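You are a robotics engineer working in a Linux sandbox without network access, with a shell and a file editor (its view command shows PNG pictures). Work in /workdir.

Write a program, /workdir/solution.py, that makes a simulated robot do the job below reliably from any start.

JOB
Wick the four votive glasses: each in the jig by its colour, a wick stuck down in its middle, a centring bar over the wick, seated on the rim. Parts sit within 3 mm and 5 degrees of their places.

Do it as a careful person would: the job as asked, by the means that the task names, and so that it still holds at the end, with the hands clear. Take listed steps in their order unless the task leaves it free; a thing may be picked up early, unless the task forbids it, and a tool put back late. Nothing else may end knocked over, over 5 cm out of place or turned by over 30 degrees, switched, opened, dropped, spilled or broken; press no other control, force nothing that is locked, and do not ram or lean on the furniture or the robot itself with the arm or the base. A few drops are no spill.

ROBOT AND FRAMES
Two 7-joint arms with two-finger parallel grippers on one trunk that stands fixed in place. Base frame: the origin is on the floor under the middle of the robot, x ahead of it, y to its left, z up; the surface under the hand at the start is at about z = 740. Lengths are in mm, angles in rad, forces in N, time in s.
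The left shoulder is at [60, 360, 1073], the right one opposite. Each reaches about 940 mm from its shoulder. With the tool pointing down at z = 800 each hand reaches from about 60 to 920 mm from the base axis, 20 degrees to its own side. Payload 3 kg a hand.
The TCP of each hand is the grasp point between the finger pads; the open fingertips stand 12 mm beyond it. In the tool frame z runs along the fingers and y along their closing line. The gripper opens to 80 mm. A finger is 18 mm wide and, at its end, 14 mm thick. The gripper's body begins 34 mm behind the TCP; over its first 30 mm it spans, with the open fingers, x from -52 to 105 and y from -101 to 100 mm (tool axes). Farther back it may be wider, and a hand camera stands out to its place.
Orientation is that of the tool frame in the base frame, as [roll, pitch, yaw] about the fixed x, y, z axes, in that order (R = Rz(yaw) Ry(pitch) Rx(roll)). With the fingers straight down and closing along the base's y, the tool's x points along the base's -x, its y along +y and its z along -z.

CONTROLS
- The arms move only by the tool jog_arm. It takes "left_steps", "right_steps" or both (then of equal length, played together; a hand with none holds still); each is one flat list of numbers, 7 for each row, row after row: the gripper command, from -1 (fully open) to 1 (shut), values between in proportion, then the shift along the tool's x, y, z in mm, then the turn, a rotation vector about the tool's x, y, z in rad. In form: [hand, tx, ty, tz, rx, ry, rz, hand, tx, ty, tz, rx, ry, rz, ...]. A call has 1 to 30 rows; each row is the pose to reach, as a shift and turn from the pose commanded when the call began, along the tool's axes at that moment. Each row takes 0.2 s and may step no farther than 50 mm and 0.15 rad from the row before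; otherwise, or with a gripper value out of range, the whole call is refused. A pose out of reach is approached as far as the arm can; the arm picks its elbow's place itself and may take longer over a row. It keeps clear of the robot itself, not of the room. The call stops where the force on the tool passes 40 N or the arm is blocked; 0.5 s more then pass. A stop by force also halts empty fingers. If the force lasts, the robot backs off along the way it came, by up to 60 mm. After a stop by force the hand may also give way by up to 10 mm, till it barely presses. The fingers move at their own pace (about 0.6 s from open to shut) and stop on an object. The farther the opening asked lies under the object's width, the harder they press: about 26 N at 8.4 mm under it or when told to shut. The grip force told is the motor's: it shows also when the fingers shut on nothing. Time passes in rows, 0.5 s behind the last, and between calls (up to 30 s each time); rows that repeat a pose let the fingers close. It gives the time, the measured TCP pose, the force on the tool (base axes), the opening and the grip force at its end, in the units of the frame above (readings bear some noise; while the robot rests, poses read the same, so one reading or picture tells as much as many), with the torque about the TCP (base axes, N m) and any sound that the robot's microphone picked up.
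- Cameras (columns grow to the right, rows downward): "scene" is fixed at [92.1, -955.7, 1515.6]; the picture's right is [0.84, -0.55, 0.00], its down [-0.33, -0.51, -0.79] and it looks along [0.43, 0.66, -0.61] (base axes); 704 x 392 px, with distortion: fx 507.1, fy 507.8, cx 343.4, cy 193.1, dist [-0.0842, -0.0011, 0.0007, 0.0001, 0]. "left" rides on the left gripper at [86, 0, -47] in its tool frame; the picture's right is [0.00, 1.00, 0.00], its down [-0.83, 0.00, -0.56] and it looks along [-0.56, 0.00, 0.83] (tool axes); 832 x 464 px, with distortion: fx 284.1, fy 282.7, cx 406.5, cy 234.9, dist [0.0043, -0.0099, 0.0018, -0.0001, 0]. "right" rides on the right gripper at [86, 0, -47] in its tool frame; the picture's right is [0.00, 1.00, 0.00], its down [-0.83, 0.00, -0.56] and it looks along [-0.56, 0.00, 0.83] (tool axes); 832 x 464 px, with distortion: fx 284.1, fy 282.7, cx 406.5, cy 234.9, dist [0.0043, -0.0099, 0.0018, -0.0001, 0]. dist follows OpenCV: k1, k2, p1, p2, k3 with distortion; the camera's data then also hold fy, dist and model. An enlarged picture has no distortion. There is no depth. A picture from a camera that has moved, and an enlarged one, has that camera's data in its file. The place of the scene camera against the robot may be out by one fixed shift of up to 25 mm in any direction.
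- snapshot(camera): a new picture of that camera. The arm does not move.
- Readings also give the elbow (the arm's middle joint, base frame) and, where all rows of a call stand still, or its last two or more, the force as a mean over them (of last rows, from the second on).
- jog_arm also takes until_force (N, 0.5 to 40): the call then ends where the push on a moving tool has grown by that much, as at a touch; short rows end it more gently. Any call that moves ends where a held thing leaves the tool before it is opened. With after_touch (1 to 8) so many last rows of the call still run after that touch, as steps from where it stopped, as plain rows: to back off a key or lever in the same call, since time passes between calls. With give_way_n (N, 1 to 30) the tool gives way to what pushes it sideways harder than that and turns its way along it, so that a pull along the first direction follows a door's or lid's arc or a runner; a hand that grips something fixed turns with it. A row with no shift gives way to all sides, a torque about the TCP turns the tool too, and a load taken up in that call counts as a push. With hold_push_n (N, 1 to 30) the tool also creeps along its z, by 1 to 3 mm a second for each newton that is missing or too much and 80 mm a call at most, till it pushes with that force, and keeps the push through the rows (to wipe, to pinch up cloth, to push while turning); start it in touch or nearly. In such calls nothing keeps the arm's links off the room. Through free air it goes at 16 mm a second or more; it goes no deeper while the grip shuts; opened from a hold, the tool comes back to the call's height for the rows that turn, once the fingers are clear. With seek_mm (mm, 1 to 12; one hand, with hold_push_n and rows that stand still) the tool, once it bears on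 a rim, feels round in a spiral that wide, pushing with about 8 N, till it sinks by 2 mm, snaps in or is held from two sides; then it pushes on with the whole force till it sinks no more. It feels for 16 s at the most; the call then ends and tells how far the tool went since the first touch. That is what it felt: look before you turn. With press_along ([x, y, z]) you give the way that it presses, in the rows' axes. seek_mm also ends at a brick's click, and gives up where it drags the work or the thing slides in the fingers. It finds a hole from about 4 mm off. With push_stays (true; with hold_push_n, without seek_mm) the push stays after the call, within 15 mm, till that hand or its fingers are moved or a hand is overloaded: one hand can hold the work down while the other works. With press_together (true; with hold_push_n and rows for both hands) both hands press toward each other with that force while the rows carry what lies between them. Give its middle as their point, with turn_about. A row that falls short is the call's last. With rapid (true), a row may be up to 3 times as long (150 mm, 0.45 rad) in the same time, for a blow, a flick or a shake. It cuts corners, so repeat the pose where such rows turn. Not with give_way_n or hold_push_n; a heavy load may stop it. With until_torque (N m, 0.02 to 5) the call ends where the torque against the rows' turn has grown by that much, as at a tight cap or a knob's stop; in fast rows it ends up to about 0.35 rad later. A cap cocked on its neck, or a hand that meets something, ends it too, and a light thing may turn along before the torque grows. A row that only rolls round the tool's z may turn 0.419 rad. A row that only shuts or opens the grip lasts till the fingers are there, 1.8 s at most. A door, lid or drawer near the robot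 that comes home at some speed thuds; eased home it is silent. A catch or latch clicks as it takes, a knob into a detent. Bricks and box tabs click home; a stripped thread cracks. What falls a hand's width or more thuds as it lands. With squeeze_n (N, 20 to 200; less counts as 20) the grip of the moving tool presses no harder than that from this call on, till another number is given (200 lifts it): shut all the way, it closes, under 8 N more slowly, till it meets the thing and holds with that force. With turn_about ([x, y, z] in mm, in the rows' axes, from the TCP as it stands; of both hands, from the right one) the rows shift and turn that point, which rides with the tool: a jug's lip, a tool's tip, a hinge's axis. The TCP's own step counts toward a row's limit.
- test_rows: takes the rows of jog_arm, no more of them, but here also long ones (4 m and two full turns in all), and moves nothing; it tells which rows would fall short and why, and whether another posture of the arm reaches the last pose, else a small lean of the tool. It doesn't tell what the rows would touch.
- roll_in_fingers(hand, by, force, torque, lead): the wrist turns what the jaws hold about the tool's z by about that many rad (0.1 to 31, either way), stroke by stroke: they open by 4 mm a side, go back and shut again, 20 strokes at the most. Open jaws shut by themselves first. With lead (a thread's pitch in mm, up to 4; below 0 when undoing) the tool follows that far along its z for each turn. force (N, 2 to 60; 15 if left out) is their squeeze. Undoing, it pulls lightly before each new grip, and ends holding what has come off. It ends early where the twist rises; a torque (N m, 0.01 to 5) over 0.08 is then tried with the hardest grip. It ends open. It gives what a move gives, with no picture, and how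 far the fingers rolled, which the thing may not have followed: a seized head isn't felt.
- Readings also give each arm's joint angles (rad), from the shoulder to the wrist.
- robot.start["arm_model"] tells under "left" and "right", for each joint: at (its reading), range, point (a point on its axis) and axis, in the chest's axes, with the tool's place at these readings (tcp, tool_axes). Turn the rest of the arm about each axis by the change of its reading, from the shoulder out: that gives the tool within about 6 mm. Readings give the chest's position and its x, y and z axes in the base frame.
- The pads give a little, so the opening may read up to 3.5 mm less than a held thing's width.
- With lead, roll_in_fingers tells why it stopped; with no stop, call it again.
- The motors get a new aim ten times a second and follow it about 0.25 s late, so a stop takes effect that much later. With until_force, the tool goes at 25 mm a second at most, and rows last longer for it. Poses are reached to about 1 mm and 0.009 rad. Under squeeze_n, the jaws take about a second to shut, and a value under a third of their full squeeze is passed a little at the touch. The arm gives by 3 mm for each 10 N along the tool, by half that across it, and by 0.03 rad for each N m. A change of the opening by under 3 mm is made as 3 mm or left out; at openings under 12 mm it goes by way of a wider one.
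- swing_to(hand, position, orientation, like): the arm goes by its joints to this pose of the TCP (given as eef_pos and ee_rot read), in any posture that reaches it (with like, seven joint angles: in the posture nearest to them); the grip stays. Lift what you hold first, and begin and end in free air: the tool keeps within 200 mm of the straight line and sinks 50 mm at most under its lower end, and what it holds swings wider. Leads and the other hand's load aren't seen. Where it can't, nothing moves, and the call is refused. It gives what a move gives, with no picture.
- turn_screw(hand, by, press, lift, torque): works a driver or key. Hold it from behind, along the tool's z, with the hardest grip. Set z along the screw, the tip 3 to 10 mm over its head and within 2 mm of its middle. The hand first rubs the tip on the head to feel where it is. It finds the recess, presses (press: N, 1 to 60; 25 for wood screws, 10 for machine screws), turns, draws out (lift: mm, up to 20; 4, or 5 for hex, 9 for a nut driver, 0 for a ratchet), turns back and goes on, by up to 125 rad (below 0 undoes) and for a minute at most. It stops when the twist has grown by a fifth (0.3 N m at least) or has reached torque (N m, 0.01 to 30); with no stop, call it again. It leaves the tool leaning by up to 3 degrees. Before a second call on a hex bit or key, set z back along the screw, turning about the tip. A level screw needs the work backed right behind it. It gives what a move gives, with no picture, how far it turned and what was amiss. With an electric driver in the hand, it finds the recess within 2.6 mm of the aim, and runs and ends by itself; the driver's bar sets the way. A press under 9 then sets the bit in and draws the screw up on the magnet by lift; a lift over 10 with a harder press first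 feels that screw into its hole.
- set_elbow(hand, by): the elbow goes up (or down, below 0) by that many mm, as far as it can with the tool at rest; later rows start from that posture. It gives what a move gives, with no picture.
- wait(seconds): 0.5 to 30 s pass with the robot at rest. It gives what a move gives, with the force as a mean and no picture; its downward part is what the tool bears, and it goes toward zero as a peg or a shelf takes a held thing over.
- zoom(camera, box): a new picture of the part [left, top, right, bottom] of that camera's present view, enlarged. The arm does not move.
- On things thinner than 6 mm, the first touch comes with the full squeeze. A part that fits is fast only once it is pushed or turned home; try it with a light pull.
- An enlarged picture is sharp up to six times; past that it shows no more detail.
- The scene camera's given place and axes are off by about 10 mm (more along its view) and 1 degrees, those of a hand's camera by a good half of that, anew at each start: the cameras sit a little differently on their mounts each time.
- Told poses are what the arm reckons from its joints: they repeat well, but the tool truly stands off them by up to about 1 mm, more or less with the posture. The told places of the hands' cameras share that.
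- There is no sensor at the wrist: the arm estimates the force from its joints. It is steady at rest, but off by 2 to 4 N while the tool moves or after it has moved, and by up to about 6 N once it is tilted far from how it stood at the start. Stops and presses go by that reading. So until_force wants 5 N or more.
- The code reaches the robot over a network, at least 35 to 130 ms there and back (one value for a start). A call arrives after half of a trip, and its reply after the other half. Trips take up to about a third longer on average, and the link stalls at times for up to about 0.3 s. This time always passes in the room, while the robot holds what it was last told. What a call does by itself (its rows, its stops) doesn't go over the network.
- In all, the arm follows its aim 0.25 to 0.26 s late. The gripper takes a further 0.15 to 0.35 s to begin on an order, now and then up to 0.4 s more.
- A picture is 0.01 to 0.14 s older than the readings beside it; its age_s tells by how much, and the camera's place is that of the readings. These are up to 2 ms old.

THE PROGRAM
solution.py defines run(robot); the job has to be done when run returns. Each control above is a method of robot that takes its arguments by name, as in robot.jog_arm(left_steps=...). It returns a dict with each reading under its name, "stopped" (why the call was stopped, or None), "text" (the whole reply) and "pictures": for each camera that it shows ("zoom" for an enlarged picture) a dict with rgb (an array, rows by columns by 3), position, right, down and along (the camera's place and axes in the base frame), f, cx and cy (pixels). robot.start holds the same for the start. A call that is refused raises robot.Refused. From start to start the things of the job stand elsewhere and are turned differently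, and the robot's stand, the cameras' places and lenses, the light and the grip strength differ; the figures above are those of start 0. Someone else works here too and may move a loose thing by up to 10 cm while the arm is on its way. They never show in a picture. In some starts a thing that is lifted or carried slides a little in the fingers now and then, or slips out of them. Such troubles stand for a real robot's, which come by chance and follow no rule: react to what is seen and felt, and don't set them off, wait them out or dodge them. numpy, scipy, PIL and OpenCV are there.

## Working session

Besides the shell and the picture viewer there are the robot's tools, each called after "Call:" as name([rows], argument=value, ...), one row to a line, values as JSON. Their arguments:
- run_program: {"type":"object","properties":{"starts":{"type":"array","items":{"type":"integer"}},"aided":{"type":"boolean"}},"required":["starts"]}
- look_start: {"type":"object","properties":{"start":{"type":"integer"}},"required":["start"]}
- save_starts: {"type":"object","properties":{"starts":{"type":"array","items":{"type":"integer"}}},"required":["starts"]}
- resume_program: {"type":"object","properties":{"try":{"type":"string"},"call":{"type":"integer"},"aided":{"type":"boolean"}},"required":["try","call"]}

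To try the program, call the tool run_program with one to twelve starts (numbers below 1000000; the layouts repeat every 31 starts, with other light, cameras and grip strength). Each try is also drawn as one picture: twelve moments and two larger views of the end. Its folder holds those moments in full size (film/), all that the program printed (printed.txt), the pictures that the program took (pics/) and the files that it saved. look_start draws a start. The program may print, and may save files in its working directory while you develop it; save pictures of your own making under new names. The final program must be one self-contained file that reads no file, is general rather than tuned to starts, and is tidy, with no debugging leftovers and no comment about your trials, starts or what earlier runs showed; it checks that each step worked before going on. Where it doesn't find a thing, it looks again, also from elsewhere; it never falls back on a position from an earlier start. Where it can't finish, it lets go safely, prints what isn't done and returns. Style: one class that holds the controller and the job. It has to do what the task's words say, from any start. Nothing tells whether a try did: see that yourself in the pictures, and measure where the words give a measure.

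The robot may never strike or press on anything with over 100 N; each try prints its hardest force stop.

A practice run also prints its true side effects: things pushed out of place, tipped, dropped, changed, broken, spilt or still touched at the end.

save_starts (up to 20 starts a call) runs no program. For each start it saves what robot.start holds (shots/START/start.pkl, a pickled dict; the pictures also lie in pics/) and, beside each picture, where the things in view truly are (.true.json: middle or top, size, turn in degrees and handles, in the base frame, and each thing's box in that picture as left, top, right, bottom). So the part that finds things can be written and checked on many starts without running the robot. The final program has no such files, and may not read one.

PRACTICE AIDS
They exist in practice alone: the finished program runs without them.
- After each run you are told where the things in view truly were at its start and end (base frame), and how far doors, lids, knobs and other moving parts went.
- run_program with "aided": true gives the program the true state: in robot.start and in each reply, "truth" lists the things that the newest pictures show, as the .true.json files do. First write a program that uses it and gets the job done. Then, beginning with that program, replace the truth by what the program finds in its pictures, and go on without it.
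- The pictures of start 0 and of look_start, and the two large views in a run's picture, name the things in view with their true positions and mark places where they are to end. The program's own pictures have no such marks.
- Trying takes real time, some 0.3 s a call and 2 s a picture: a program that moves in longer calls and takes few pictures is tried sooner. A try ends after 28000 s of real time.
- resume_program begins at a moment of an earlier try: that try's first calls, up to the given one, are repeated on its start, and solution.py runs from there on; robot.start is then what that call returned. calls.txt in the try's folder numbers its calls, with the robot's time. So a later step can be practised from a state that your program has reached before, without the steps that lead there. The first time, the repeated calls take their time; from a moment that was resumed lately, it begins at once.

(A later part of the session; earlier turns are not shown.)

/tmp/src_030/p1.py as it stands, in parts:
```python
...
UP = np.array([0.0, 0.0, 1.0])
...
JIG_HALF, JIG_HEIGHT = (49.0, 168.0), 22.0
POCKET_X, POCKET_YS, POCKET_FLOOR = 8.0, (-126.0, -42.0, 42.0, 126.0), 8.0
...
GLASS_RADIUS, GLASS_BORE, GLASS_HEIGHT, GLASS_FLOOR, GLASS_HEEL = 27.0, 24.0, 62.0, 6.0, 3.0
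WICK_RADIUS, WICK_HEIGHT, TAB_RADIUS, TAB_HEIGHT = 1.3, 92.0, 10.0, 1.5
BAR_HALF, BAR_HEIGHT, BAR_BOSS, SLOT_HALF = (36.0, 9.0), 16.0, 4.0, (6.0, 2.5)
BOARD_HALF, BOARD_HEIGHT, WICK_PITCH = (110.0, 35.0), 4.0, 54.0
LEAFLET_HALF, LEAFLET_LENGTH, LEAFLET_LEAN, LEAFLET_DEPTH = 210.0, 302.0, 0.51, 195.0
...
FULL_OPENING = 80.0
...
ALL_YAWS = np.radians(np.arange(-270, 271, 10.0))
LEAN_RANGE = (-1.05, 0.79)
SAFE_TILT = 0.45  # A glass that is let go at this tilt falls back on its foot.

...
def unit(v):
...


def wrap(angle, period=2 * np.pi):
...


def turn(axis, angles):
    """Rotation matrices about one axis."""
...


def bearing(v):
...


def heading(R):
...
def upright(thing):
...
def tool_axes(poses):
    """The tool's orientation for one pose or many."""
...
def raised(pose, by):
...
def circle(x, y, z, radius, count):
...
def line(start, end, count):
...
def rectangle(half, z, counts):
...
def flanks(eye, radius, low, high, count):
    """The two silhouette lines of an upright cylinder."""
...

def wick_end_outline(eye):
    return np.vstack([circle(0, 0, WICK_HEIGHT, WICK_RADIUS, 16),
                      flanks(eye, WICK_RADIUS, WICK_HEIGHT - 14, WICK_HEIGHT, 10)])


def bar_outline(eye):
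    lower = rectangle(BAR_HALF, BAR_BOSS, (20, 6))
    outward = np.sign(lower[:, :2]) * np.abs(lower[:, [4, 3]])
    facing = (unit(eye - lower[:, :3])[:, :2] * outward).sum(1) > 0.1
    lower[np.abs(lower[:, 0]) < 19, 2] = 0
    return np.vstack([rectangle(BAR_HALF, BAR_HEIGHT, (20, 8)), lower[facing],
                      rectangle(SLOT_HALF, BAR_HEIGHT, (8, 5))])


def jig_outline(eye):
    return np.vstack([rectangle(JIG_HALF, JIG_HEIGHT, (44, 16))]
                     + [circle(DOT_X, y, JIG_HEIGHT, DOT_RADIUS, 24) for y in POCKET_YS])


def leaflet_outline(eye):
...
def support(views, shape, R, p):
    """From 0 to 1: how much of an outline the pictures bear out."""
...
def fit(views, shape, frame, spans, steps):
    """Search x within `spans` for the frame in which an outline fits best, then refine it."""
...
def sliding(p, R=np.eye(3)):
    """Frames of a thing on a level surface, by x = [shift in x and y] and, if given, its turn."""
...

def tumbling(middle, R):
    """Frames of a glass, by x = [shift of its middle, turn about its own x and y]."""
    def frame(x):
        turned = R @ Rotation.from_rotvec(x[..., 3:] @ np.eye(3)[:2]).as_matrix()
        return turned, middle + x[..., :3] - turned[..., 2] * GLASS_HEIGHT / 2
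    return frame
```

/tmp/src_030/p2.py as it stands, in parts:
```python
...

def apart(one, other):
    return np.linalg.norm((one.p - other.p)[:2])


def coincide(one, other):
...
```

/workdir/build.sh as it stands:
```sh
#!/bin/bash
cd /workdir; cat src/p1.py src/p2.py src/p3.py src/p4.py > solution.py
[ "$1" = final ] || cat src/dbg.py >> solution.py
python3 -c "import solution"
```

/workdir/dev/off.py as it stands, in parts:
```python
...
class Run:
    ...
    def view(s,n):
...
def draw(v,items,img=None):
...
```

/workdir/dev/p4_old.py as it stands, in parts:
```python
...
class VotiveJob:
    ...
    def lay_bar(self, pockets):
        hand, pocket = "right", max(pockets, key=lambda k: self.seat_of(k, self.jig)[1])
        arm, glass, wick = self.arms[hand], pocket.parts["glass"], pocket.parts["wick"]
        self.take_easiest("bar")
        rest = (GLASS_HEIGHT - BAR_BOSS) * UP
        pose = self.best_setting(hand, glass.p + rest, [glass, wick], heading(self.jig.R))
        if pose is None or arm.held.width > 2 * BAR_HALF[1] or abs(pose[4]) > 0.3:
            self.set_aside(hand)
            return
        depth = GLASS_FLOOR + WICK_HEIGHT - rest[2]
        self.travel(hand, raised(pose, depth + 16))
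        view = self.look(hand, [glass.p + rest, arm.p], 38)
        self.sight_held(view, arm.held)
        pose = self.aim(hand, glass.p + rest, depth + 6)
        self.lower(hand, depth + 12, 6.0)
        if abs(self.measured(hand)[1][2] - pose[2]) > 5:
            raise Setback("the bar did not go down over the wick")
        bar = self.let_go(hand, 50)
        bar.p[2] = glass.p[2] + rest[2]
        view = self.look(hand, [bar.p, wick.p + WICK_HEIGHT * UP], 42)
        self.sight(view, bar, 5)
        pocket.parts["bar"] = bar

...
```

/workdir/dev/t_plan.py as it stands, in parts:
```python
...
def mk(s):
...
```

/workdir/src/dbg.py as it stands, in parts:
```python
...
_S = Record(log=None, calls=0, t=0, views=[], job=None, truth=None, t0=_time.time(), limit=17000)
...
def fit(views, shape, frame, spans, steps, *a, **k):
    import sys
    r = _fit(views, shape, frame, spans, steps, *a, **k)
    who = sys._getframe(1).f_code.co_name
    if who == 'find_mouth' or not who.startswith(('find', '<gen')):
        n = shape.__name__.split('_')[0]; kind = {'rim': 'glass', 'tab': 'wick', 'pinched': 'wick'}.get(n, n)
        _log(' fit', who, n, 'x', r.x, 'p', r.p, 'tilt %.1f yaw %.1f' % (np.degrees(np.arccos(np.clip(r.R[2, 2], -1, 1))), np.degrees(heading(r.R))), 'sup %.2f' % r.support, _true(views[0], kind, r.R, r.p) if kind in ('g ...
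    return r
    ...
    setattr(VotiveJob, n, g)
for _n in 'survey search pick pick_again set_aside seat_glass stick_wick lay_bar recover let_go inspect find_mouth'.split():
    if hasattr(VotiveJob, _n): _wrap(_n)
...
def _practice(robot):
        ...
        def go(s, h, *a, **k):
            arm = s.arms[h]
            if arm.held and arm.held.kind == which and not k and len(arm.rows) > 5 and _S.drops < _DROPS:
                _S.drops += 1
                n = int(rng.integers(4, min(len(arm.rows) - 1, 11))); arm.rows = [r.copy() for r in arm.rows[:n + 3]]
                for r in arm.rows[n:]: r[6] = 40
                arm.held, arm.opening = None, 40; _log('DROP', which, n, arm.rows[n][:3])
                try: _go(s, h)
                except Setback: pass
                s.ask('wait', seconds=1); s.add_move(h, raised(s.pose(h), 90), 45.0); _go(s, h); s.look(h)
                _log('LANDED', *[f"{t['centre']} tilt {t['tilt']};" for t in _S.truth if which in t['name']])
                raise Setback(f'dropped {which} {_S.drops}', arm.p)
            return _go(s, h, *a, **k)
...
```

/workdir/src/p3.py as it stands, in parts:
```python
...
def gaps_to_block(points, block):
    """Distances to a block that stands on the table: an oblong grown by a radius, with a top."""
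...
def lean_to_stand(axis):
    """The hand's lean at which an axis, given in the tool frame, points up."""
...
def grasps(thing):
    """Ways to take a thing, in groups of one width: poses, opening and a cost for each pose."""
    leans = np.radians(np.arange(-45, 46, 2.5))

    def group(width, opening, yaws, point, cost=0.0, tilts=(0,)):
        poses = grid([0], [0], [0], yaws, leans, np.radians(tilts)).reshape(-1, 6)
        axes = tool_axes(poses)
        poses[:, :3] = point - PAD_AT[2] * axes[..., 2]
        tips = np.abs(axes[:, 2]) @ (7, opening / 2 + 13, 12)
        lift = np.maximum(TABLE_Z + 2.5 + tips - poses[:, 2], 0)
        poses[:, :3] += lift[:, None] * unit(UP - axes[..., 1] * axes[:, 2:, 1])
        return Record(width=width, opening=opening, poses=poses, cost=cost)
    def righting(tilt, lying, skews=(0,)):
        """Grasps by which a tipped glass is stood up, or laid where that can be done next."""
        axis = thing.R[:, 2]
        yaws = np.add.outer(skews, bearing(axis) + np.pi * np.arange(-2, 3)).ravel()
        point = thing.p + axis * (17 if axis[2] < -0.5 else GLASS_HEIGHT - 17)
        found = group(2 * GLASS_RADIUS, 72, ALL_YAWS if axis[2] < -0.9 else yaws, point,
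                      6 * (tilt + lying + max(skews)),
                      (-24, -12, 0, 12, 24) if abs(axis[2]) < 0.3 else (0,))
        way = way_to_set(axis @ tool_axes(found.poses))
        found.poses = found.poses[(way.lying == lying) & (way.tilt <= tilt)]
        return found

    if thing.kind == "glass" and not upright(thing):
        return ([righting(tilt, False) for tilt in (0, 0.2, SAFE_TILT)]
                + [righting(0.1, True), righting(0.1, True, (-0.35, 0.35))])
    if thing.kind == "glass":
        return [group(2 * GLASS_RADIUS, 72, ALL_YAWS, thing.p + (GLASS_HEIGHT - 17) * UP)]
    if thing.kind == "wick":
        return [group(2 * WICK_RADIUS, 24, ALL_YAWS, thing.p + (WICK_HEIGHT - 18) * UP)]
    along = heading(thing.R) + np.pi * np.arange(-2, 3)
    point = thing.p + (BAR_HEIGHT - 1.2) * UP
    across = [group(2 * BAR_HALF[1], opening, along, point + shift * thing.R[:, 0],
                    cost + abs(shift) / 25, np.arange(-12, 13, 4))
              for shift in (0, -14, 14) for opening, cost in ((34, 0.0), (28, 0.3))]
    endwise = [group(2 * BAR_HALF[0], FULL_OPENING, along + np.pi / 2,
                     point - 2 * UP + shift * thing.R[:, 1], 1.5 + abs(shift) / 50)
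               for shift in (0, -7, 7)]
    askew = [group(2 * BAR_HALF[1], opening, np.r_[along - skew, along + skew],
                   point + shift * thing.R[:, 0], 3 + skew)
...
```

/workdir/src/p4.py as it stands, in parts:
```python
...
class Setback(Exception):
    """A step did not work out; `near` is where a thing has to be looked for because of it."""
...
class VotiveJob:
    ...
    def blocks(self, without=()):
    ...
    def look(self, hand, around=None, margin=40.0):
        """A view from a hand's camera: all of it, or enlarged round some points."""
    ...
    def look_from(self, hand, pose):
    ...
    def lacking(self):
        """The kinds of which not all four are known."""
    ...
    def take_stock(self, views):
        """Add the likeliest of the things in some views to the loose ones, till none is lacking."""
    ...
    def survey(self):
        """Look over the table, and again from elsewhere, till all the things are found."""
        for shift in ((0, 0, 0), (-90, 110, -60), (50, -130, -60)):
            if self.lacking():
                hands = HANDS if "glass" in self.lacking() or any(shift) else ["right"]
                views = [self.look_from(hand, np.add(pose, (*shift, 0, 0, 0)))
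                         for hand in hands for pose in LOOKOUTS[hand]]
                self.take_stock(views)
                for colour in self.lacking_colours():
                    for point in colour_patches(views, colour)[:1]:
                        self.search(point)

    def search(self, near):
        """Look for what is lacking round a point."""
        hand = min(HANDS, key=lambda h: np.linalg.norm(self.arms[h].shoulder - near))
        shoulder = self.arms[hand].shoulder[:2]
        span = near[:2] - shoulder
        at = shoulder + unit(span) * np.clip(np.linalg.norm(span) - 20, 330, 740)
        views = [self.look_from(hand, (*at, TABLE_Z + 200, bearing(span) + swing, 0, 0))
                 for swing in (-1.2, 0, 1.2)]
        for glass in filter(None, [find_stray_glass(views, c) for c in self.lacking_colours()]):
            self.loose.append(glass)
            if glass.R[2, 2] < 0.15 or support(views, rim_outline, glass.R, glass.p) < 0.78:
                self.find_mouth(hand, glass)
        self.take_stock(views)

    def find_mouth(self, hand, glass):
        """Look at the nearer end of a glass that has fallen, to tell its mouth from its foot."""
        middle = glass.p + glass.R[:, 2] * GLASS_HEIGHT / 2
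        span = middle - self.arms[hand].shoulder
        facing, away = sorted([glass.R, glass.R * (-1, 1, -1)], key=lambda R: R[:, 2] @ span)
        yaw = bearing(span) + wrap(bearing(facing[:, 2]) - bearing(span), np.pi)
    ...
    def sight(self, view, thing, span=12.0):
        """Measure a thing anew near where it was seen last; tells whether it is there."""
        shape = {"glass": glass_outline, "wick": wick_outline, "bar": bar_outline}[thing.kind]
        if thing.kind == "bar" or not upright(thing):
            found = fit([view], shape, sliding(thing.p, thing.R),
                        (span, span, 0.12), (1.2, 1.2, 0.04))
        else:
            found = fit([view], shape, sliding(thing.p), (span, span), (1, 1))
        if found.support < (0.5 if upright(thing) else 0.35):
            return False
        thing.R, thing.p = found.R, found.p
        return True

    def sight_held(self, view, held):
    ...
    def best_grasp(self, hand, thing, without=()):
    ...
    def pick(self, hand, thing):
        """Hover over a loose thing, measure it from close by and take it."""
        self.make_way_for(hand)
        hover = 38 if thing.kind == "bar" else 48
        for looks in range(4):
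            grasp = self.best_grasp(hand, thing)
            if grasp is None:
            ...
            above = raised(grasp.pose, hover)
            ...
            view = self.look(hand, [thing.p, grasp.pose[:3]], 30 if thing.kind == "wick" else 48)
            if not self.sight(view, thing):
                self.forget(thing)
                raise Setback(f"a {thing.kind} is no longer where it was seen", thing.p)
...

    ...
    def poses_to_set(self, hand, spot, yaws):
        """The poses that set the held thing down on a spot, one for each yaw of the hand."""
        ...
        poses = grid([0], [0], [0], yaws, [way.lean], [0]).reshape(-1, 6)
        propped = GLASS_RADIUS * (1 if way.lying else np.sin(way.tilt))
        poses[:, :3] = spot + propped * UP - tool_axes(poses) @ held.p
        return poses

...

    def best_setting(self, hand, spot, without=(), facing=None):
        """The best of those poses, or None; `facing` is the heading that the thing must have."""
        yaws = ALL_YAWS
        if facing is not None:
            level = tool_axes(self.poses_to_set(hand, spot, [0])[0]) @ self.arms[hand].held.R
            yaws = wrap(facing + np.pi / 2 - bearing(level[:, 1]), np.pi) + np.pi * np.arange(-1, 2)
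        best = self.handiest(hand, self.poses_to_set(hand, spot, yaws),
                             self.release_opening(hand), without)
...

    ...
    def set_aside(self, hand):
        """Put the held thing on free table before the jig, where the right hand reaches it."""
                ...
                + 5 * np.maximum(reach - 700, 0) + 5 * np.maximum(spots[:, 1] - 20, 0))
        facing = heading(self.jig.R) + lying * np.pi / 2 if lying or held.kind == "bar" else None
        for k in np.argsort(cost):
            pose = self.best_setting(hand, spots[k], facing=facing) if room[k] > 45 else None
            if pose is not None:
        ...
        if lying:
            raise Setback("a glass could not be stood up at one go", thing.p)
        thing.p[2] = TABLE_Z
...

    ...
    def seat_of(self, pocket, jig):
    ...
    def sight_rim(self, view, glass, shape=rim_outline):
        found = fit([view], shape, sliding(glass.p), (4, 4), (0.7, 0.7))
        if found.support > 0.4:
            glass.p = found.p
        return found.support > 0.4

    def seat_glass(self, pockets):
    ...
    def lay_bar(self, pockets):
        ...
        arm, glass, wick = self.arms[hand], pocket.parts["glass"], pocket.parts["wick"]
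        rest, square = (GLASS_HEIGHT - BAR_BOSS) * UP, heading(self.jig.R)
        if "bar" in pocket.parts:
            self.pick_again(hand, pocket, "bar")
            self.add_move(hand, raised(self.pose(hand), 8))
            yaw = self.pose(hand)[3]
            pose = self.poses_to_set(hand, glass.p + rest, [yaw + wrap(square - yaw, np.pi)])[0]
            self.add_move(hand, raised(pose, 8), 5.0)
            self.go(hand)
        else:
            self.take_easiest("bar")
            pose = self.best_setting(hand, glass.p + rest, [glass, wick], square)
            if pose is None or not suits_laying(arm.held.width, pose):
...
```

View /tmp/tb.jpg

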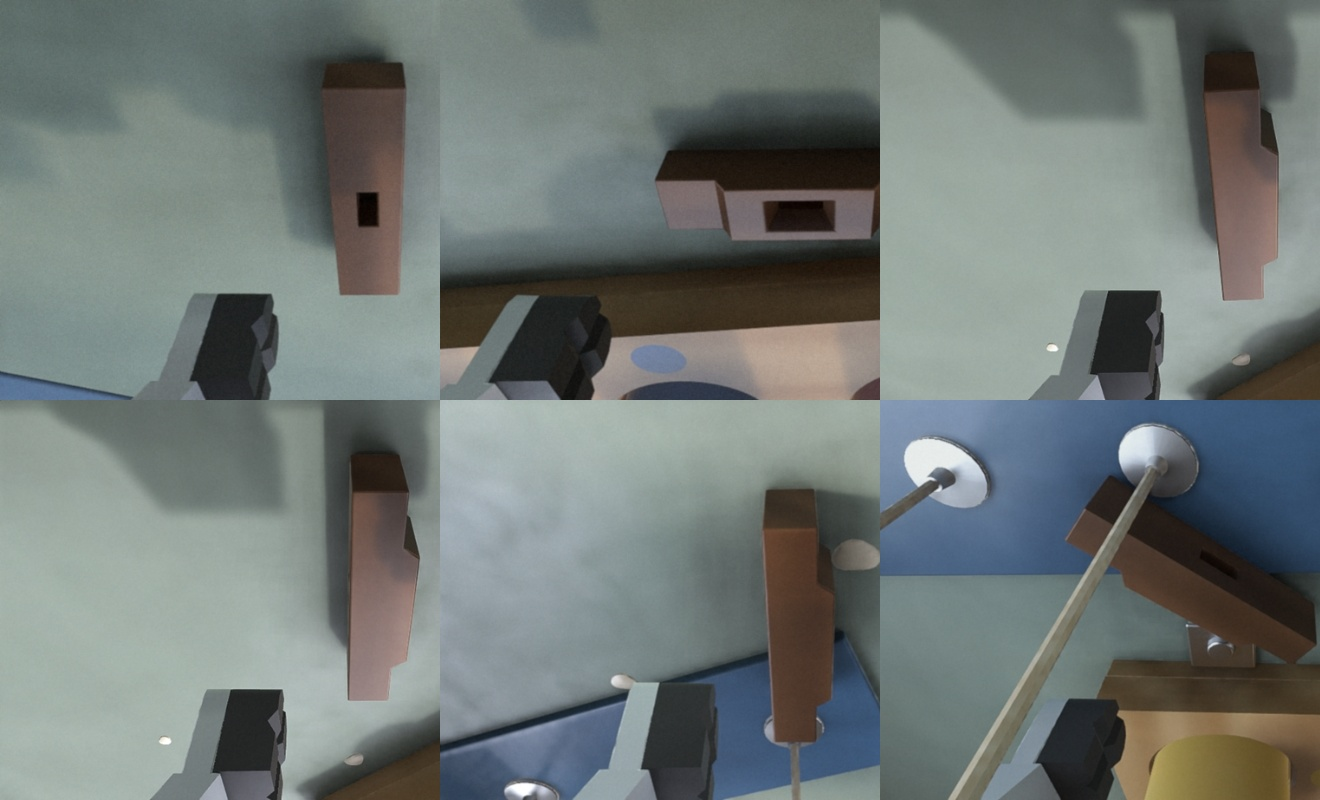

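```bash
cd /workdir; python3 - <<'E'
import sys; sys.path.insert(0,'dev'); from ed import sub
sub('src/p1.py','''def bar_outline(eye):
    lower = rectangle(BAR_HALF, BAR_BOSS, (20, 6))
    outward = np.sign(lower[:, :2]) * np.abs(lower[:, [4, 3]])
    facing = (unit(eye - lower[:, :3])[:, :2] * outward).sum(1) > 0.1
    lower[np.abs(lower[:, 0]) < 19, 2] = 0
    return np.vstack([rectangle(BAR_HALF, BAR_HEIGHT, (20, 8)), lower[facing],
                      rectangle(SLOT_HALF, BAR_HEIGHT, (8, 5))])
''','''def bar_outline(eye):
    def near_side(edge):
        outward = np.sign(edge[:, :2]) * np.abs(edge[:, [4, 3]])
        return edge[(unit(eye - edge[:, :3])[:, :2] * outward).sum(1) > 0.1]
    upper, lower = rectangle(BAR_HALF, BAR_HEIGHT, (20, 8)), rectangle(BAR_HALF, BAR_BOSS, (20, 6))
    lower[np.abs(lower[:, 0]) < 19, 2] = 0
    if eye[2] > BAR_HEIGHT + 20:
        return np.vstack([upper, near_side(lower), rectangle(SLOT_HALF, BAR_HEIGHT, (8, 5))])
    if eye[2] < -20:
        return np.vstack([lower, near_side(upper), rectangle(FUNNEL_HALF, 0, (8, 5))])
    x, y = BAR_HALF * np.sign(eye[:2])
    ends = [line((k * x, y, BAR_BOSS), (k * x, y, BAR_HEIGHT), 8) for k in (-1, 1)]
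    return np.vstack([near_side(upper), near_side(lower), *ends])
''','''BAR_HALF, BAR_HEIGHT, BAR_BOSS, SLOT_HALF = (36.0, 9.0), 16.0, 4.0, (6.0, 2.5)
''','''BAR_HALF, BAR_HEIGHT, BAR_BOSS = (36.0, 9.0), 16.0, 4.0
SLOT_HALF, FUNNEL_HALF = (6.0, 2.5), (10.0, 5.5)
''','''def wick_end_outline(eye):''','''def upper_wick_outline(eye):
    """The part of a wick that shows above the glasses, from the jig's top as from inside one."""
    return flanks(eye, WICK_RADIUS, 44, WICK_HEIGHT - 8, 16)


def wick_end_outline(eye):''','''def tumbling(middle, R):''','''def rolling(middle, yaw, roll):
    """Frames of a bar rolled about its length, by x = [shift of its middle, its turn]."""
    def frame(x):
        R = turn(UP, yaw + x[..., 3]) @ turn((1, 0, 0), roll)
        return R, middle + x[..., :3] - R[..., 2] * BAR_HEIGHT / 2
    return frame


def tumbling(middle, R):''')
E
cat > dev/t_roll.py <<'E'
exec(open('dev/off.py').read())
import re
for s in (451,452,456,457):
    r=Run(33,s)
    for l in open(r.dir+'/log.txt'):
        m=re.search(r'^\[(\d+) .*fit sight bar x \[([^\]]*)\] p \[([^\]]*)\].* yaw (\S+) sup (\S+).*truetilt (\d+)',l)
        if not m: continue
        x=np.array(m[2].split(),float); p=np.array(m[3].split(),float)-(*x[:2],0); yaw=np.radians(float(m[4]))-x[2]
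        if p[2]>780 or (m[6]=='0' and s>452): continue
        v=r.view(int(m[1])); t0=time.time()
        F=[fit([v],bar_outline,rolling(p+8*UP,yaw,k*np.pi/2),(14,14,6,0.12),(1.5,1.5,3,0.04)) for k in range(4)]
        b=max(F,key=lambda f:f.support); c=b.p+8*b.R[:,2]; T=min([t for t in v.truth if 'bar' in t['name']],key=lambda t:np.linalg.norm(c-t['centre']))
        print(s,m[1],'true',m[6],np.array([f.support for f in F]),c-T['centre'],'%.1fs'%(time.time()-t0))
        if m[1] in('192','157'): cv2.imwrite(f'/tmp/r{m[1]}.png',draw(v,[(bar_outline,b.R,b.p)]))
E
python3 dev/t_roll.py
cat > dev/t_wj.py <<'E'
exec(open('dev/off.py').read())
import re
for s in (450,453,454,455):
    r=Run(33,s); L=open(r.dir+'/log.txt').read().split('\n'); R,p=r.d['jig']
    for i,l in enumerate(L):
        if '> search' in l and any('LANDED' in k for k in L[i-6:i]):
            n=int(l[1:].split()[0]); ns=sorted(k for k in r.v if k>n)[:3]; V=[r.view(k) for k in ns]
            T=[t for t in V[1].truth if 'wick' in t['name']]; t0=time.time(); o=[]
            for y in POCKET_YS:
                f=fit(V,upper_wick_outline,sliding(p+R@(0,y,22)),(48,44),(1.5,1.5))
                t=min(T,key=lambda t:np.linalg.norm((f.p-t['centre'])[:2])); d=np.linalg.norm((f.p-t['centre'])[:2])
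                inn=[t for t in T if abs(t['centre'][0]-p[0])<49 and abs(t['centre'][1]-p[1]-y)<44]
                o.append(f"{'*'*len(inn)}{f.support:.2f}/{min(support([v],upper_wick_outline,f.R,f.p) for v in V):.2f}"+(f'({d:.1f})' if d<8 else ''))
            print(s,n,l.split('search')[1],*o,'%.1fs'%(time.time()-t0))
E
python3 dev/t_wj.py
```

```text
451 138 true 0 [0.9  0.53 0.56 0.57] [ 0.17 -0.64 -0.08] 0.8s
451 157 true 0 [0.91 0.5  0.56 0.56] [-0.02 -1.03 -0.65] 0.6s
451 176 true 0 [0.89 0.5  0.54 0.43] [-0.03 -0.95 -0.49] 0.6s
451 192 true 180 [0.4  0.42 0.78 0.33] [ 1.18  0.09 -0.79] 0.8s
451 205 true 180 [0.39 0.41 0.73 0.33] [ 0.96 -0.15 -0.29] 0.8s
451 218 true 180 [0.38 0.45 0.72 0.31] [ 0.91 -0.15 -0.46] 0.8s
451 231 true 180 [0.39 0.43 0.74 0.32] [ 1.37 -0.47 -0.89] 0.8s
452 122 true 0 [0.91 0.59 0.58 0.64] [ 0.51 -0.42 -0.05] 0.6s
452 138 true 0 [0.91 0.55 0.51 0.56] [-0.06 -0.34 -0.43] 0.7s
452 157 true 90 [0.4  0.95 0.52 0.74] [ 0.63 -0.34 -0.91] 0.6s
452 169 true 90 [0.4  0.94 0.37 0.69] [ 0.78 -0.67 -1.17] 0.6s
452 181 true 90 [0.39 0.95 0.37 0.69] [ 0.71 -0.35 -1.16] 0.6s
452 193 true 90 [0.35 0.95 0.43 0.67] [ 0.7  -0.71 -1.19] 0.7s
456 367 true 91 [0.41 0.7  0.46 0.41] [ 1.11  5.18 -2.11] 0.6s
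456 421 true 91 [0.39 0.74 0.44 0.42] [ 0.15  0.15 -4.67] 0.6s
456 477 true 91 [0.44 0.76 0.47 0.44] [ 0.65  0.48 -5.1 ] 0.6s
456 531 true 91 [0.41 0.71 0.47 0.44] [-0.04 -0.58 -3.47] 0.6s
457 394 true 90 [0.29 0.73 0.38 0.34] [-0.33  0.75 -0.89] 0.7s
457 408 true 90 [0.28 0.75 0.32 0.35] [-0.46  0.58 -0.79] 0.7s
457 421 true 90 [0.27 0.75 0.28 0.4 ] [-0.54  0.55 -1.07] 0.7s
457 435 true 90 [0.3  0.73 0.36 0.34] [-0.22  0.55 -0.8 ] 0.7s
450 118  [ 638.69 -285.12  995.41] *0.83/0.79(0.8) 0.47/0.05 0.34/0.23 0.31/0.00 0.3sTraceback (most recent call last):
  File "/workdir/dev/t_wj.py", line 10, in <module>
    f=fit(V,upper_wick_outline,sliding(p+R@(0,y,22)),(48,44),(1.5,1.5))
  File "<string>", line 400, in fit
  File "<string>", line 394, in best_trial
  File "<string>", line 326, in agreement
  File "<string>", line 261, in sample
cv2.error: OpenCV(4.12.0) /io/opencv/modules/imgproc/src/imgwarp.cpp:1703: error: (-215:Assertion failed) !_map1.empty() in function 'remap'
```

```bash
cd /workdir; python3 - <<'E'
import sys; sys.path.insert(0,'dev'); from ed import sub
sub('src/p1.py','''def upper_wick_outline(eye):
    """The part of a wick that shows above the glasses, from the jig's top as from inside one."""
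    return flanks(eye, WICK_RADIUS, 44, WICK_HEIGHT - 8, 16)


''','','''def bar_outline(eye):''','''def upper_wick_outline(eye):
    """The part of a wick that shows above the glasses."""
    return np.vstack([circle(0, 0, WICK_HEIGHT, WICK_RADIUS, 6),
                      flanks(eye, WICK_RADIUS, GLASS_HEIGHT - GLASS_FLOOR, WICK_HEIGHT, 16)])


def bar_outline(eye):''')
sub('dev/t_wj.py',"f=fit(V,upper_wick_outline,sliding(p+R@(0,y,22)),(48,44),(1.5,1.5))","f=fit(V,upper_wick_outline,sliding(p+R@(0,y,14)),(48,44),(1.5,1.5))")
E
python3 dev/t_wj.py
```

```text
450 118  [ 638.69 -285.12  995.41] *0.73/0.70(0.8) 0.37/-0.15 0.31/-0.12 0.27/0.00 0.4s
450 178  [620.02 -76.42 997.42] *0.25/0.00 0.41/0.00 *0.44/0.26 0.45/0.04 0.3s
450 235  [ 668.17 -202.6   987.99] *0.64/0.00(1.8) 0.38/0.07 *0.77/0.70(0.6) 0.37/0.19 0.3s
450 292  [ 635.7  -115.92  994.18] *0.46/0.00 0.35/0.28 *0.64/0.57(0.8) 0.30/-0.15 0.4s
453 142  [622.52 -26.64 997.  ] 0.45/0.00 0.50/0.00 0.41/0.13 *0.84/0.79(3.6) 0.3s
453 202  [ 646.63 -110.58  993.95] 0.41/0.00 0.25/0.01 0.46/0.25 *0.77/0.73(3.2) 0.4s
453 260  [622.17 -26.87 997.38] 0.24/0.00 0.46/0.00 0.66/0.54(3.2) *0.85/0.82(3.5) 0.4s
453 319  [622.67 -27.2  997.02] 0.30/0.00 0.50/0.00 0.48/0.01 **0.82/0.81(3.3) 0.4s
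454 126  [ 620.31 -127.13  996.3 ] 0.43/0.00 0.55/0.00 0.50/0.08 0.42/0.28 0.4s
454 185  [ 613.9  -171.42  996.66] 0.38/0.00 *0.49/-0.26(1.3) *0.48/-0.31(0.8) 0.46/0.30 0.4s
454 242  [ 617.98 -212.65  993.5 ] 0.37/0.00 **0.73/0.65(0.7) *0.68/0.56(0.3) 0.39/-0.09 0.4s
454 298  [ 647.53 -372.89  994.03] *0.37/-0.09 **0.61/0.09(0.5) *0.59/0.00(1.3) 0.39/0.00 0.4s
455 111  [ 640.95 -111.61  995.78] 0.43/0.00 *0.70/0.66(0.6) 0.53/0.44 0.39/0.03 0.4s
455 170  [ 657.77 -100.71  995.69] 0.35/-0.10 *0.68/0.67(0.6) 0.47/0.29 0.42/0.06 0.4s
455 229  [ 694.04 -142.76 1008.82] 0.43/0.29 *0.69/0.67(1.3) 0.57/-0.03 0.49/0.00 0.4s
455 289  [620.3   22.11 997.92] 0.36/0.00 *0.70/0.00(1.0) *0.61/0.55(0.3) *0.61/0.55(0.2) 0.4s
```

```bash
cd /workdir; grep -h "fit sight wick\|> pick right wick\|SETBACK" runs/033_start455/log.txt | cut -c1-170 | tail -22;  grep -h "fit sight wick\|> pick right wick\|SETBACK" runs/033_start450/log.txt | cut -c1-170 | tail -12
```

```text
[229 336.2s r398] SETBACK stick_wick dropped wick 3
[280 409.1s r481] > pick right wick[ 720.62 -205.82  740.  ]
[283 414.3s r486]  fit sight wick x [ 1.68 -0.  ] p [ 722.3  -205.82  740.  ] tilt 0.0 yaw 0.0 sup 0.78 ERR [-0.7   0.18  0.  ] truetilt 0
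[289 422.8s r496] SETBACK stick_wick dropped wick 4
[343 500.7s r573] > pick right wick[ 673.12 -156.8   740.  ]
[348 509.2s r580]  fit sight wick x [0.27 1.87] p [ 673.39 -154.93  740.  ] tilt 0.0 yaw 0.0 sup 0.45 ERR [-0.61  0.07  0.  ] truetilt 0
[348 509.2s r580] SETBACK pick a wick is no longer where it was seen
[400 583.4s r648] > pick right wick[ 672.  -154.3  740. ]
[403 588.7s r652]  fit sight wick x [ 1.6  -0.38] p [ 673.6  -154.68  740.  ] tilt 0.0 yaw 0.0 sup 0.47 ERR [-0.4   0.32  0.  ] truetilt 0
[403 588.7s r652] SETBACK pick a wick is no longer where it was seen
[455 664.7s r721] > pick right wick[ 673.46 -157.91  740.  ]
[458 670.8s r726]  fit sight wick x [0.28 3.07] p [ 673.75 -154.85  740.  ] tilt 0.0 yaw 0.0 sup 0.48 ERR [-0.25  0.15  0.  ] truetilt 0
[458 670.8s r726] SETBACK pick a wick is no longer where it was seen
[510 745.2s r796] > pick right wick[ 674.09 -156.58  740.  ]
[513 750.7s r801]  fit sight wick x [-0.55  1.55] p [ 673.54 -155.03  740.  ] tilt 0.0 yaw 0.0 sup 0.64 ERR [-0.46 -0.03  0.  ] truetilt 0
[524 767.7s r819] > pick right wick[ 835.89 -340.71  744.  ]
[527 773.4s r824]  fit sight wick x [0.48 0.06] p [ 836.38 -340.64  744.  ] tilt 0.0 yaw 0.0 sup 0.82 ERR [0.38 0.36 0.  ] truetilt 0
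[538 790.2s r844] SETBACK stick_wick no wick was found within reach
[595 874.0s r917] > pick right wick[481.57  16.57 740.  ]
[598 880.7s r922]  fit sight wick x [ 0.78 -0.95] p [482.35  15.62 740.  ] tilt 0.0 yaw 0.0 sup 0.76 ERR [-0.65 -0.38  0.  ] truetilt 0
[608 896.8s r939] > pick right wick[480.27 -83.47 740.  ]
[610 898.8s r941]  fit sight wick x [ 0.88 -1.02] p [481.15 -84.49 740.  ] tilt 0.0 yaw 0.0 sup 0.73 ERR [-0.85 -0.49  0.  ] truetilt 0
[292 447.9s r518] SETBACK stick_wick dropped wick 4
[343 524.9s r595] > pick right wick[ 815.   -450.91  744.  ]
[346 531.6s r601]  fit sight wick x [ 0.38 -0.05] p [ 815.37 -450.95  744.  ] tilt 0.0 yaw 0.0 sup 0.88 ERR [0.37 1.05 0.  ] truetilt 0
[357 550.8s r622] SETBACK stick_wick no wick was found within reach
[408 626.5s r692] > pick right wick[480.54 -81.34 740.  ]
[411 633.2s r697]  fit sight wick x [ 0.93 -0.82] p [481.47 -82.16 740.  ] tilt 0.0 yaw 0.0 sup 0.65 ERR [-1.53 -0.16  0.  ] truetilt 0
[421 650.1s r717] SETBACK stick_wick no wick was found within reach
[471 724.7s r793] > pick right wick[ 482.52 -165.21  740.  ]
[474 730.9s r799]  fit sight wick x [-1.04  2.61] p [ 481.48 -162.61  740.  ] tilt 0.0 yaw 0.0 sup 0.72 ERR [-1.52  0.39  0.  ] truetilt 0
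[484 747.0s r817] SETBACK stick_wick no wick was found within reach
[536 826.6s r893] > pick right wick[ 482.2  -245.85  740.  ]
[539 832.9s r898]  fit sight wick x [-0.55  2.67] p [ 481.65 -243.18  740.  ] tilt 0.0 yaw 0.0 sup 0.79 ERR [-1.35  0.82  0.  ] truetilt 0
```

```bash
cd /workdir; python3 - <<'E'
import sys; sys.path.insert(0,'dev'); from ed import sub
sub('src/p3.py','''        """Grasps by which a tipped glass is stood up, or laid where that can be done next."""
        axis = thing.R[:, 2]
        yaws = np.add.outer(skews, bearing(axis) + np.pi * np.arange(-2, 3)).ravel()
        point = thing.p + axis * (17 if axis[2] < -0.5 else GLASS_HEIGHT - 17)
        found = group(2 * GLASS_RADIUS, 72, ALL_YAWS if axis[2] < -0.9 else yaws, point,
                      6 * (tilt + lying + max(skews)),
                      (-24, -12, 0, 12, 24) if abs(axis[2]) < 0.3 else (0,))
''','''        """Grasps by which a tipped thing is stood up, or laid where that can be done next."""
        axis, cost = thing.R[:, 2], 6 * (tilt + lying + max(skews))
        if thing.kind == "bar":
            found = group(2 * BAR_HALF[0], FULL_OPENING, along + np.pi / 2,
                          thing.p + axis * (BAR_HEIGHT + BAR_BOSS) / 2, cost)
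        else:
            yaws = np.add.outer(skews, bearing(axis) + half_turns).ravel()
            found = group(2 * GLASS_RADIUS, 72, ALL_YAWS if axis[2] < -0.9 else yaws,
                          thing.p + axis * (17 if axis[2] < -0.5 else GLASS_HEIGHT - 17), cost,
                          (-24, -12, 0, 12, 24) if abs(axis[2]) < 0.3 else (0,))
''','''    leans = np.radians(np.arange(-45, 46, 2.5))
''','''    leans, half_turns = np.radians(np.arange(-45, 46, 2.5)), np.pi * np.arange(-2, 3)
    along = heading(thing.R) + half_turns
''','''    along = heading(thing.R) + np.pi * np.arange(-2, 3)
''','','''    if thing.kind == "glass" and not upright(thing):
''','''    if not upright(thing):
''')
sub('src/p1.py','''SAFE_TILT = 0.45  # A glass that is let go at this tilt falls back on its foot.''','''SAFE_TILT = 0.45  # A glass or bar that is let go at this tilt falls back on its underside.''')
sub('src/p4.py','''        propped = GLASS_RADIUS * (1 if way.lying else np.sin(way.tilt))
        poses[:, :3] = spot + propped * UP - tool_axes(poses) @ held.p
''','''        half_foot = BAR_HALF[1] if held.kind == "bar" else GLASS_RADIUS
        propped = half_foot * (1 if way.lying else np.sin(way.tilt))
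        poses[:, :3] = spot + propped * UP - tool_axes(poses) @ held.p
''','''    def best_setting(self, hand, spot, without=(), facing=None):
        """The best of those poses, or None; `facing` is the heading that the thing must have."""
        yaws = ALL_YAWS
        if facing is not None:
            level = tool_axes(self.poses_to_set(hand, spot, [0])[0]) @ self.arms[hand].held.R
            yaws = wrap(facing + np.pi / 2 - bearing(level[:, 1]), np.pi) + np.pi * np.arange(-1, 2)
''','''    def best_setting(self, hand, spot, without=(), square=False):
        """The best of those poses, or None; if `square`, the thing is set square to the jig."""
        yaws = ALL_YAWS
        if square:
            crosswise = np.pi / 2 * (self.arms[hand].held.width > 2 * BAR_HALF[1])
            yaws = wrap(heading(self.jig.R) + crosswise, np.pi) + np.pi * np.arange(-1, 2)
''','''        facing = heading(self.jig.R) + lying * np.pi / 2 if lying or held.kind == "bar" else None
''','''        square = lying or held.kind == "bar"
''','facing=facing)','square=square)','''raise Setback("a glass could not be stood up at one go", thing.p)''','''raise Setback(f"a {held.kind} could not be stood up at one go", thing.p)''',
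'''        rest, square = (GLASS_HEIGHT - BAR_BOSS) * UP, heading(self.jig.R)
''','''        rest = (GLASS_HEIGHT - BAR_BOSS) * UP
''','''            yaw = self.pose(hand)[3]
            pose = self.poses_to_set(hand, glass.p + rest, [yaw + wrap(square - yaw, np.pi)])[0]
''','''            yaw = self.pose(hand)[3]
            yaw += wrap(heading(self.jig.R) - yaw, np.pi)
            pose = self.poses_to_set(hand, glass.p + rest, [yaw])[0]
''','[glass, wick], square)','[glass, wick], square=True)',
'''        if found.support < (0.5 if upright(thing) else 0.35):
            return False
        thing.R, thing.p = found.R, found.p
        return True
''','''        least = 0.56 if thing.kind == "bar" else 0.5 if upright(thing) else 0.35
        return adopt(thing, [found], least)

    def sight_fallen(self, view, thing):
        """The same for a bar that has rolled over, or a wick that stands with its tab hidden."""
        fits = []
        if thing.kind == "bar":
            middle = thing.p + thing.R[:, 2] * BAR_HEIGHT / 2
            fits = [fit([view], bar_outline, rolling(middle, heading(thing.R), k * np.pi / 2),
                        (14, 14, 6, 0.12), (1.5, 1.5, 3, 0.04)) for k in range(4)]
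        if thing.kind == "wick":
            fits = [fit([view], upper_wick_outline, sliding(thing.p), (6, 6), (1, 1))]
        return adopt(thing, fits, 0.6)
''','''            if not self.sight(view, thing):
''','''            if not (self.sight(view, thing) or self.sight_fallen(view, thing)):
''','''        found = fit([view], shape, sliding(glass.p), (4, 4), (0.7, 0.7))
        if found.support > 0.4:
            glass.p = found.p
        return found.support > 0.4
''','''        return adopt(glass, [fit([view], shape, sliding(glass.p), (4, 4), (0.7, 0.7))], 0.4)
''','''        self.take_stock(views)

    def find_mouth''','''        self.take_stock(views)
        if "wick" in self.lacking():
            self.search_jig()

    def search_jig(self):
        """Look for a wick that has come to stand on the jig or in a glass."""
        seats, views = np.array([self.seat_of(pocket, self.jig) for pocket in self.pockets]), []
        for y in (110, 0, -110):
            self.look_from("right", (*(seats.mean(0) + (-60, y, 270)), 0, 0, 0))
            views.append(self.look("right", seats + WICK_HEIGHT * UP, 60))
        for pocket, seat in zip(self.pockets, seats):
            if "wick" in pocket.parts or "wick" not in self.lacking():
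                continue
            wick = Record(kind="wick", colour=None)
            levels = (seat + GLASS_FLOOR * UP, seat + (JIG_HEIGHT - POCKET_FLOOR) * UP)
            fits = [fit(views, upper_wick_outline, sliding(p), (54, 44), (1, 1)) for p in levels]
            if not adopt(wick, fits, 0.6) or any(coincide(wick, t) for t in self.loose):
                continue
            if "glass" in pocket.parts and apart(wick, pocket.parts["glass"]) < GLASS_BORE:
                pocket.parts["wick"] = wick
            else:
                self.loose.append(wick)

    def find_mouth''')
sub('src/p2.py','''def apart(one, other):''','''def adopt(thing, fits, least):
    """Give a thing the frame of the best of some fits, if that one has the least support."""
    good = [found for found in fits if found.support >= least]
    if good:
        best = max(good, key=lambda found: found.support)
        thing.R, thing.p = best.R, best.p
    return bool(good)


def apart(one, other):''')
sub('src/p2.py','if that one has the least support."""','if its support reaches `least`."""')
sub('src/dbg.py',"'pinched': 'wick'}","'pinched': 'wick', 'upper': 'wick'}","find_mouth'.split()","find_mouth search_jig'.split()",
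"""            if arm.held and arm.held.kind == which and not k and len(arm.rows) > 5 and _S.drops < _DROPS:
""","""            if arm.held and arm.held.kind == which and arm.held.width < 20 and not k and len(arm.rows) > 5 and _S.drops <= sum(p.stage > 1 + (which == 'bar') for p in s.pockets) and _S.drops < _DROPS:
""")
E
./build.sh; cat > dev/t_right3.py <<'E'
import sys; sys.path.insert(0,'dev'); __name__='x'
exec(open('dev/t_plan.py').read())
rng=np.random.default_rng(0); bad=n=0
for s in range(0,31,3):
    job=mk(s); base=[t for t in job.loose if t.kind=='bar'][:2]+[Record(kind=k,colour='x',R=np.eye(3),p=job.jig.p+(8,y,z)) for y in POCKET_YS for k,z in (('glass',8),('wick',14))]; o=[]
    for k in range(8):
        while 1:
            job.loose=list(base); m=np.r_[rng.uniform(500,820),job.jig.p[1]+rng.uniform(-400,50),749]
            R=turn(UP,rng.uniform(0,6.3))@turn((1,0,0),np.pi/2*(1+(k<2)))
            if min(gaps_to_block((m+j*R[:,0])*(1,1,0)+(0,0,740),b) for b in job.blocks() for j in (-30,0,30))>10: break
        g=Record(kind='bar',colour=None,R=R,p=m-8*R[:,2]); t='LD'[k<2]
        for go in range(3):
            job.loose=base+[g]; h='right'; gr=job.best_grasp(h,g)
            if not gr: t+='!'; break
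            arm=job.arms[h]; A=tool_axes(gr.pose); arm.p=gr.pose[:3]; job.loose=list(base)
            arm.held=Record(kind='bar',colour=None,width=72,R=tool_axes((0,0,0,0,lean_to_stand(g.R[:,2]@A),0)).T@turn(UP,np.pi/2),p=(g.p-arm.p)@A*(1,0,1))
            class Stop(Exception): pass
            def tr(h,pose): raise Stop(pose)
            job.travel=tr
            try: job.set_aside(h)
            except Setback: t+=f'?({np.degrees(gr.pose[4]):.0f})'; break
            except Stop as e: pose=raised(e.args[0],-25)
            A=tool_axes(pose); g=Record(kind='bar',colour=None,R=A@arm.held.R,p=pose[:3]+A@arm.held.p); arm.held=None; t+=f'({np.degrees(gr.pose[4]):.0f},{np.degrees(pose[4]):.0f},z{gr.pose[2]-740:.0f},{pose[2]-740:.0f})'
            if g.R[2,2]>.8: t+='.'; break
        n+=1
        if t[-1]!='.': bad+=1; t+=f'{(m-job.jig.p)[:2].round()}x{m[0]:.0f}'
        o.append(t)
    print(s,*o)
print(bad,n)
E
timeout 500 python3 dev/t_right3.py
```

```text
0 D?(25)[  92. -279.]x704 D![-107.  -34.]x505 L?(20)[ 162. -385.]x774 L?(-45)[ -16. -210.]x596 L?(30)[  85. -227.]x697 L?(20)[ 108. -225.]x720 L?(-20)[ 119. -164.]x731 L?(-20)[  78. -248.]x690
3 D?(25)[ 127. -298.]x785 D![-131.  -25.]x527 L![ -50. -332.]x608 L?(30)[  97. -296.]x755 L![ -28. -311.]x629 L?(5)[  28. -266.]x686 L![-94.  24.]x564 L?(18)[-124. -117.]x534
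6 D![ 192. -348.]x798 D![ 157. -184.]x763 L![  67. -201.]x672 L![-93. -71.]x513 L![-97. -76.]x509 L?(30)[ 137. -169.]x743 L?(-45)[   4. -206.]x610 L?(30)[  74. -284.]x680
9 D?(25)[ 125. -298.]x784 D?(25)[ 100. -148.]x759 L?(30)[ 148. -234.]x807 L(-12,-12,z16,16)?(20)[ 104. -213.]x763 L?(-45)[-156. -236.]x503 L?(5)[  50. -277.]x709 L?(30)[ 143. -343.]x802 L?(-45)[-140. -229.]x519
12 D?(-40)[ -64. -279.]x599 D![ 119. -170.]x782 L(2,2,z15,15)?(-45)[ 155. -258.]x818 L?(-20)[119. -34.]x782 L?(-20)[144.  17.]x807 L?(20)[ 113. -289.]x775 L?(-45)[  22. -313.]x685 L(0,-0,z14,14)?(-20)[ 150. -135.]x813
15 D![ -90. -175.]x523 D?(25)[ -57. -225.]x557 L?(-35)[ 119. -361.]x732 L?(30)[ 166. -187.]x780 L(12,12,z16,16)?(-45)[132.  12.]x745 L![ -90. -368.]x524 L?(30)[  89. -177.]x703 L?(5)[ 102. -257.]x716
18 D?(-40)[-134. -140.]x530 D![  95. -180.]x759 L(0,0,z14,14)?(30)[-106.   33.]x559 L?(-20)[ 103. -228.]x767 L![154. -48.]x818 L![ -48. -212.]x616 L?(-45)[-128. -217.]x536 L?(30)[ 106. -209.]x770
21 D?(25)[ 180. -186.]x792 D?(25)[ 112. -268.]x725 L?(-45)[  70. -358.]x683 L?(-20)[ -89. -186.]x524 L?(5)[ 116. -144.]x728 L?(-45)[   0. -323.]x612 L?(20)[ 129. -202.]x741 L![-71. -73.]x541
24 D?(25)[-154.  -12.]x561 D![   8. -252.]x723 L![   1. -237.]x716 L?(-45)[-207. -326.]x508 L(0,0,z14,14)?(-45)[-191. -289.]x524 L![-89.  46.]x626 L(0,0,z14,14)?(-45)[-166. -135.]x549 L(0,0,z14,14)?(-45)[-171. -259.]x544
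27 D![ 172. -246.]x788 D![ 146. -137.]x763 L?(30)[ -35. -367.]x582 L?(20)[  69. -314.]x686 L?(-20)[ -82. -197.]x534 L?(-20)[ 115. -363.]x732 L?(-45)[  50. -208.]x666 L(-2,-2,z15,15)?(30)[151. -59.]x768
30 D![183. -30.]x792 D?(25)[ 130. -361.]x739 L?(-45)[  18. -309.]x627 L?(30)[ 208. -281.]x817 L![120.  41.]x729 L?(-20)[ 175. -116.]x784 L?(5)[  60. -298.]x669 L?(-45)[106. -58.]x715
88 88
```

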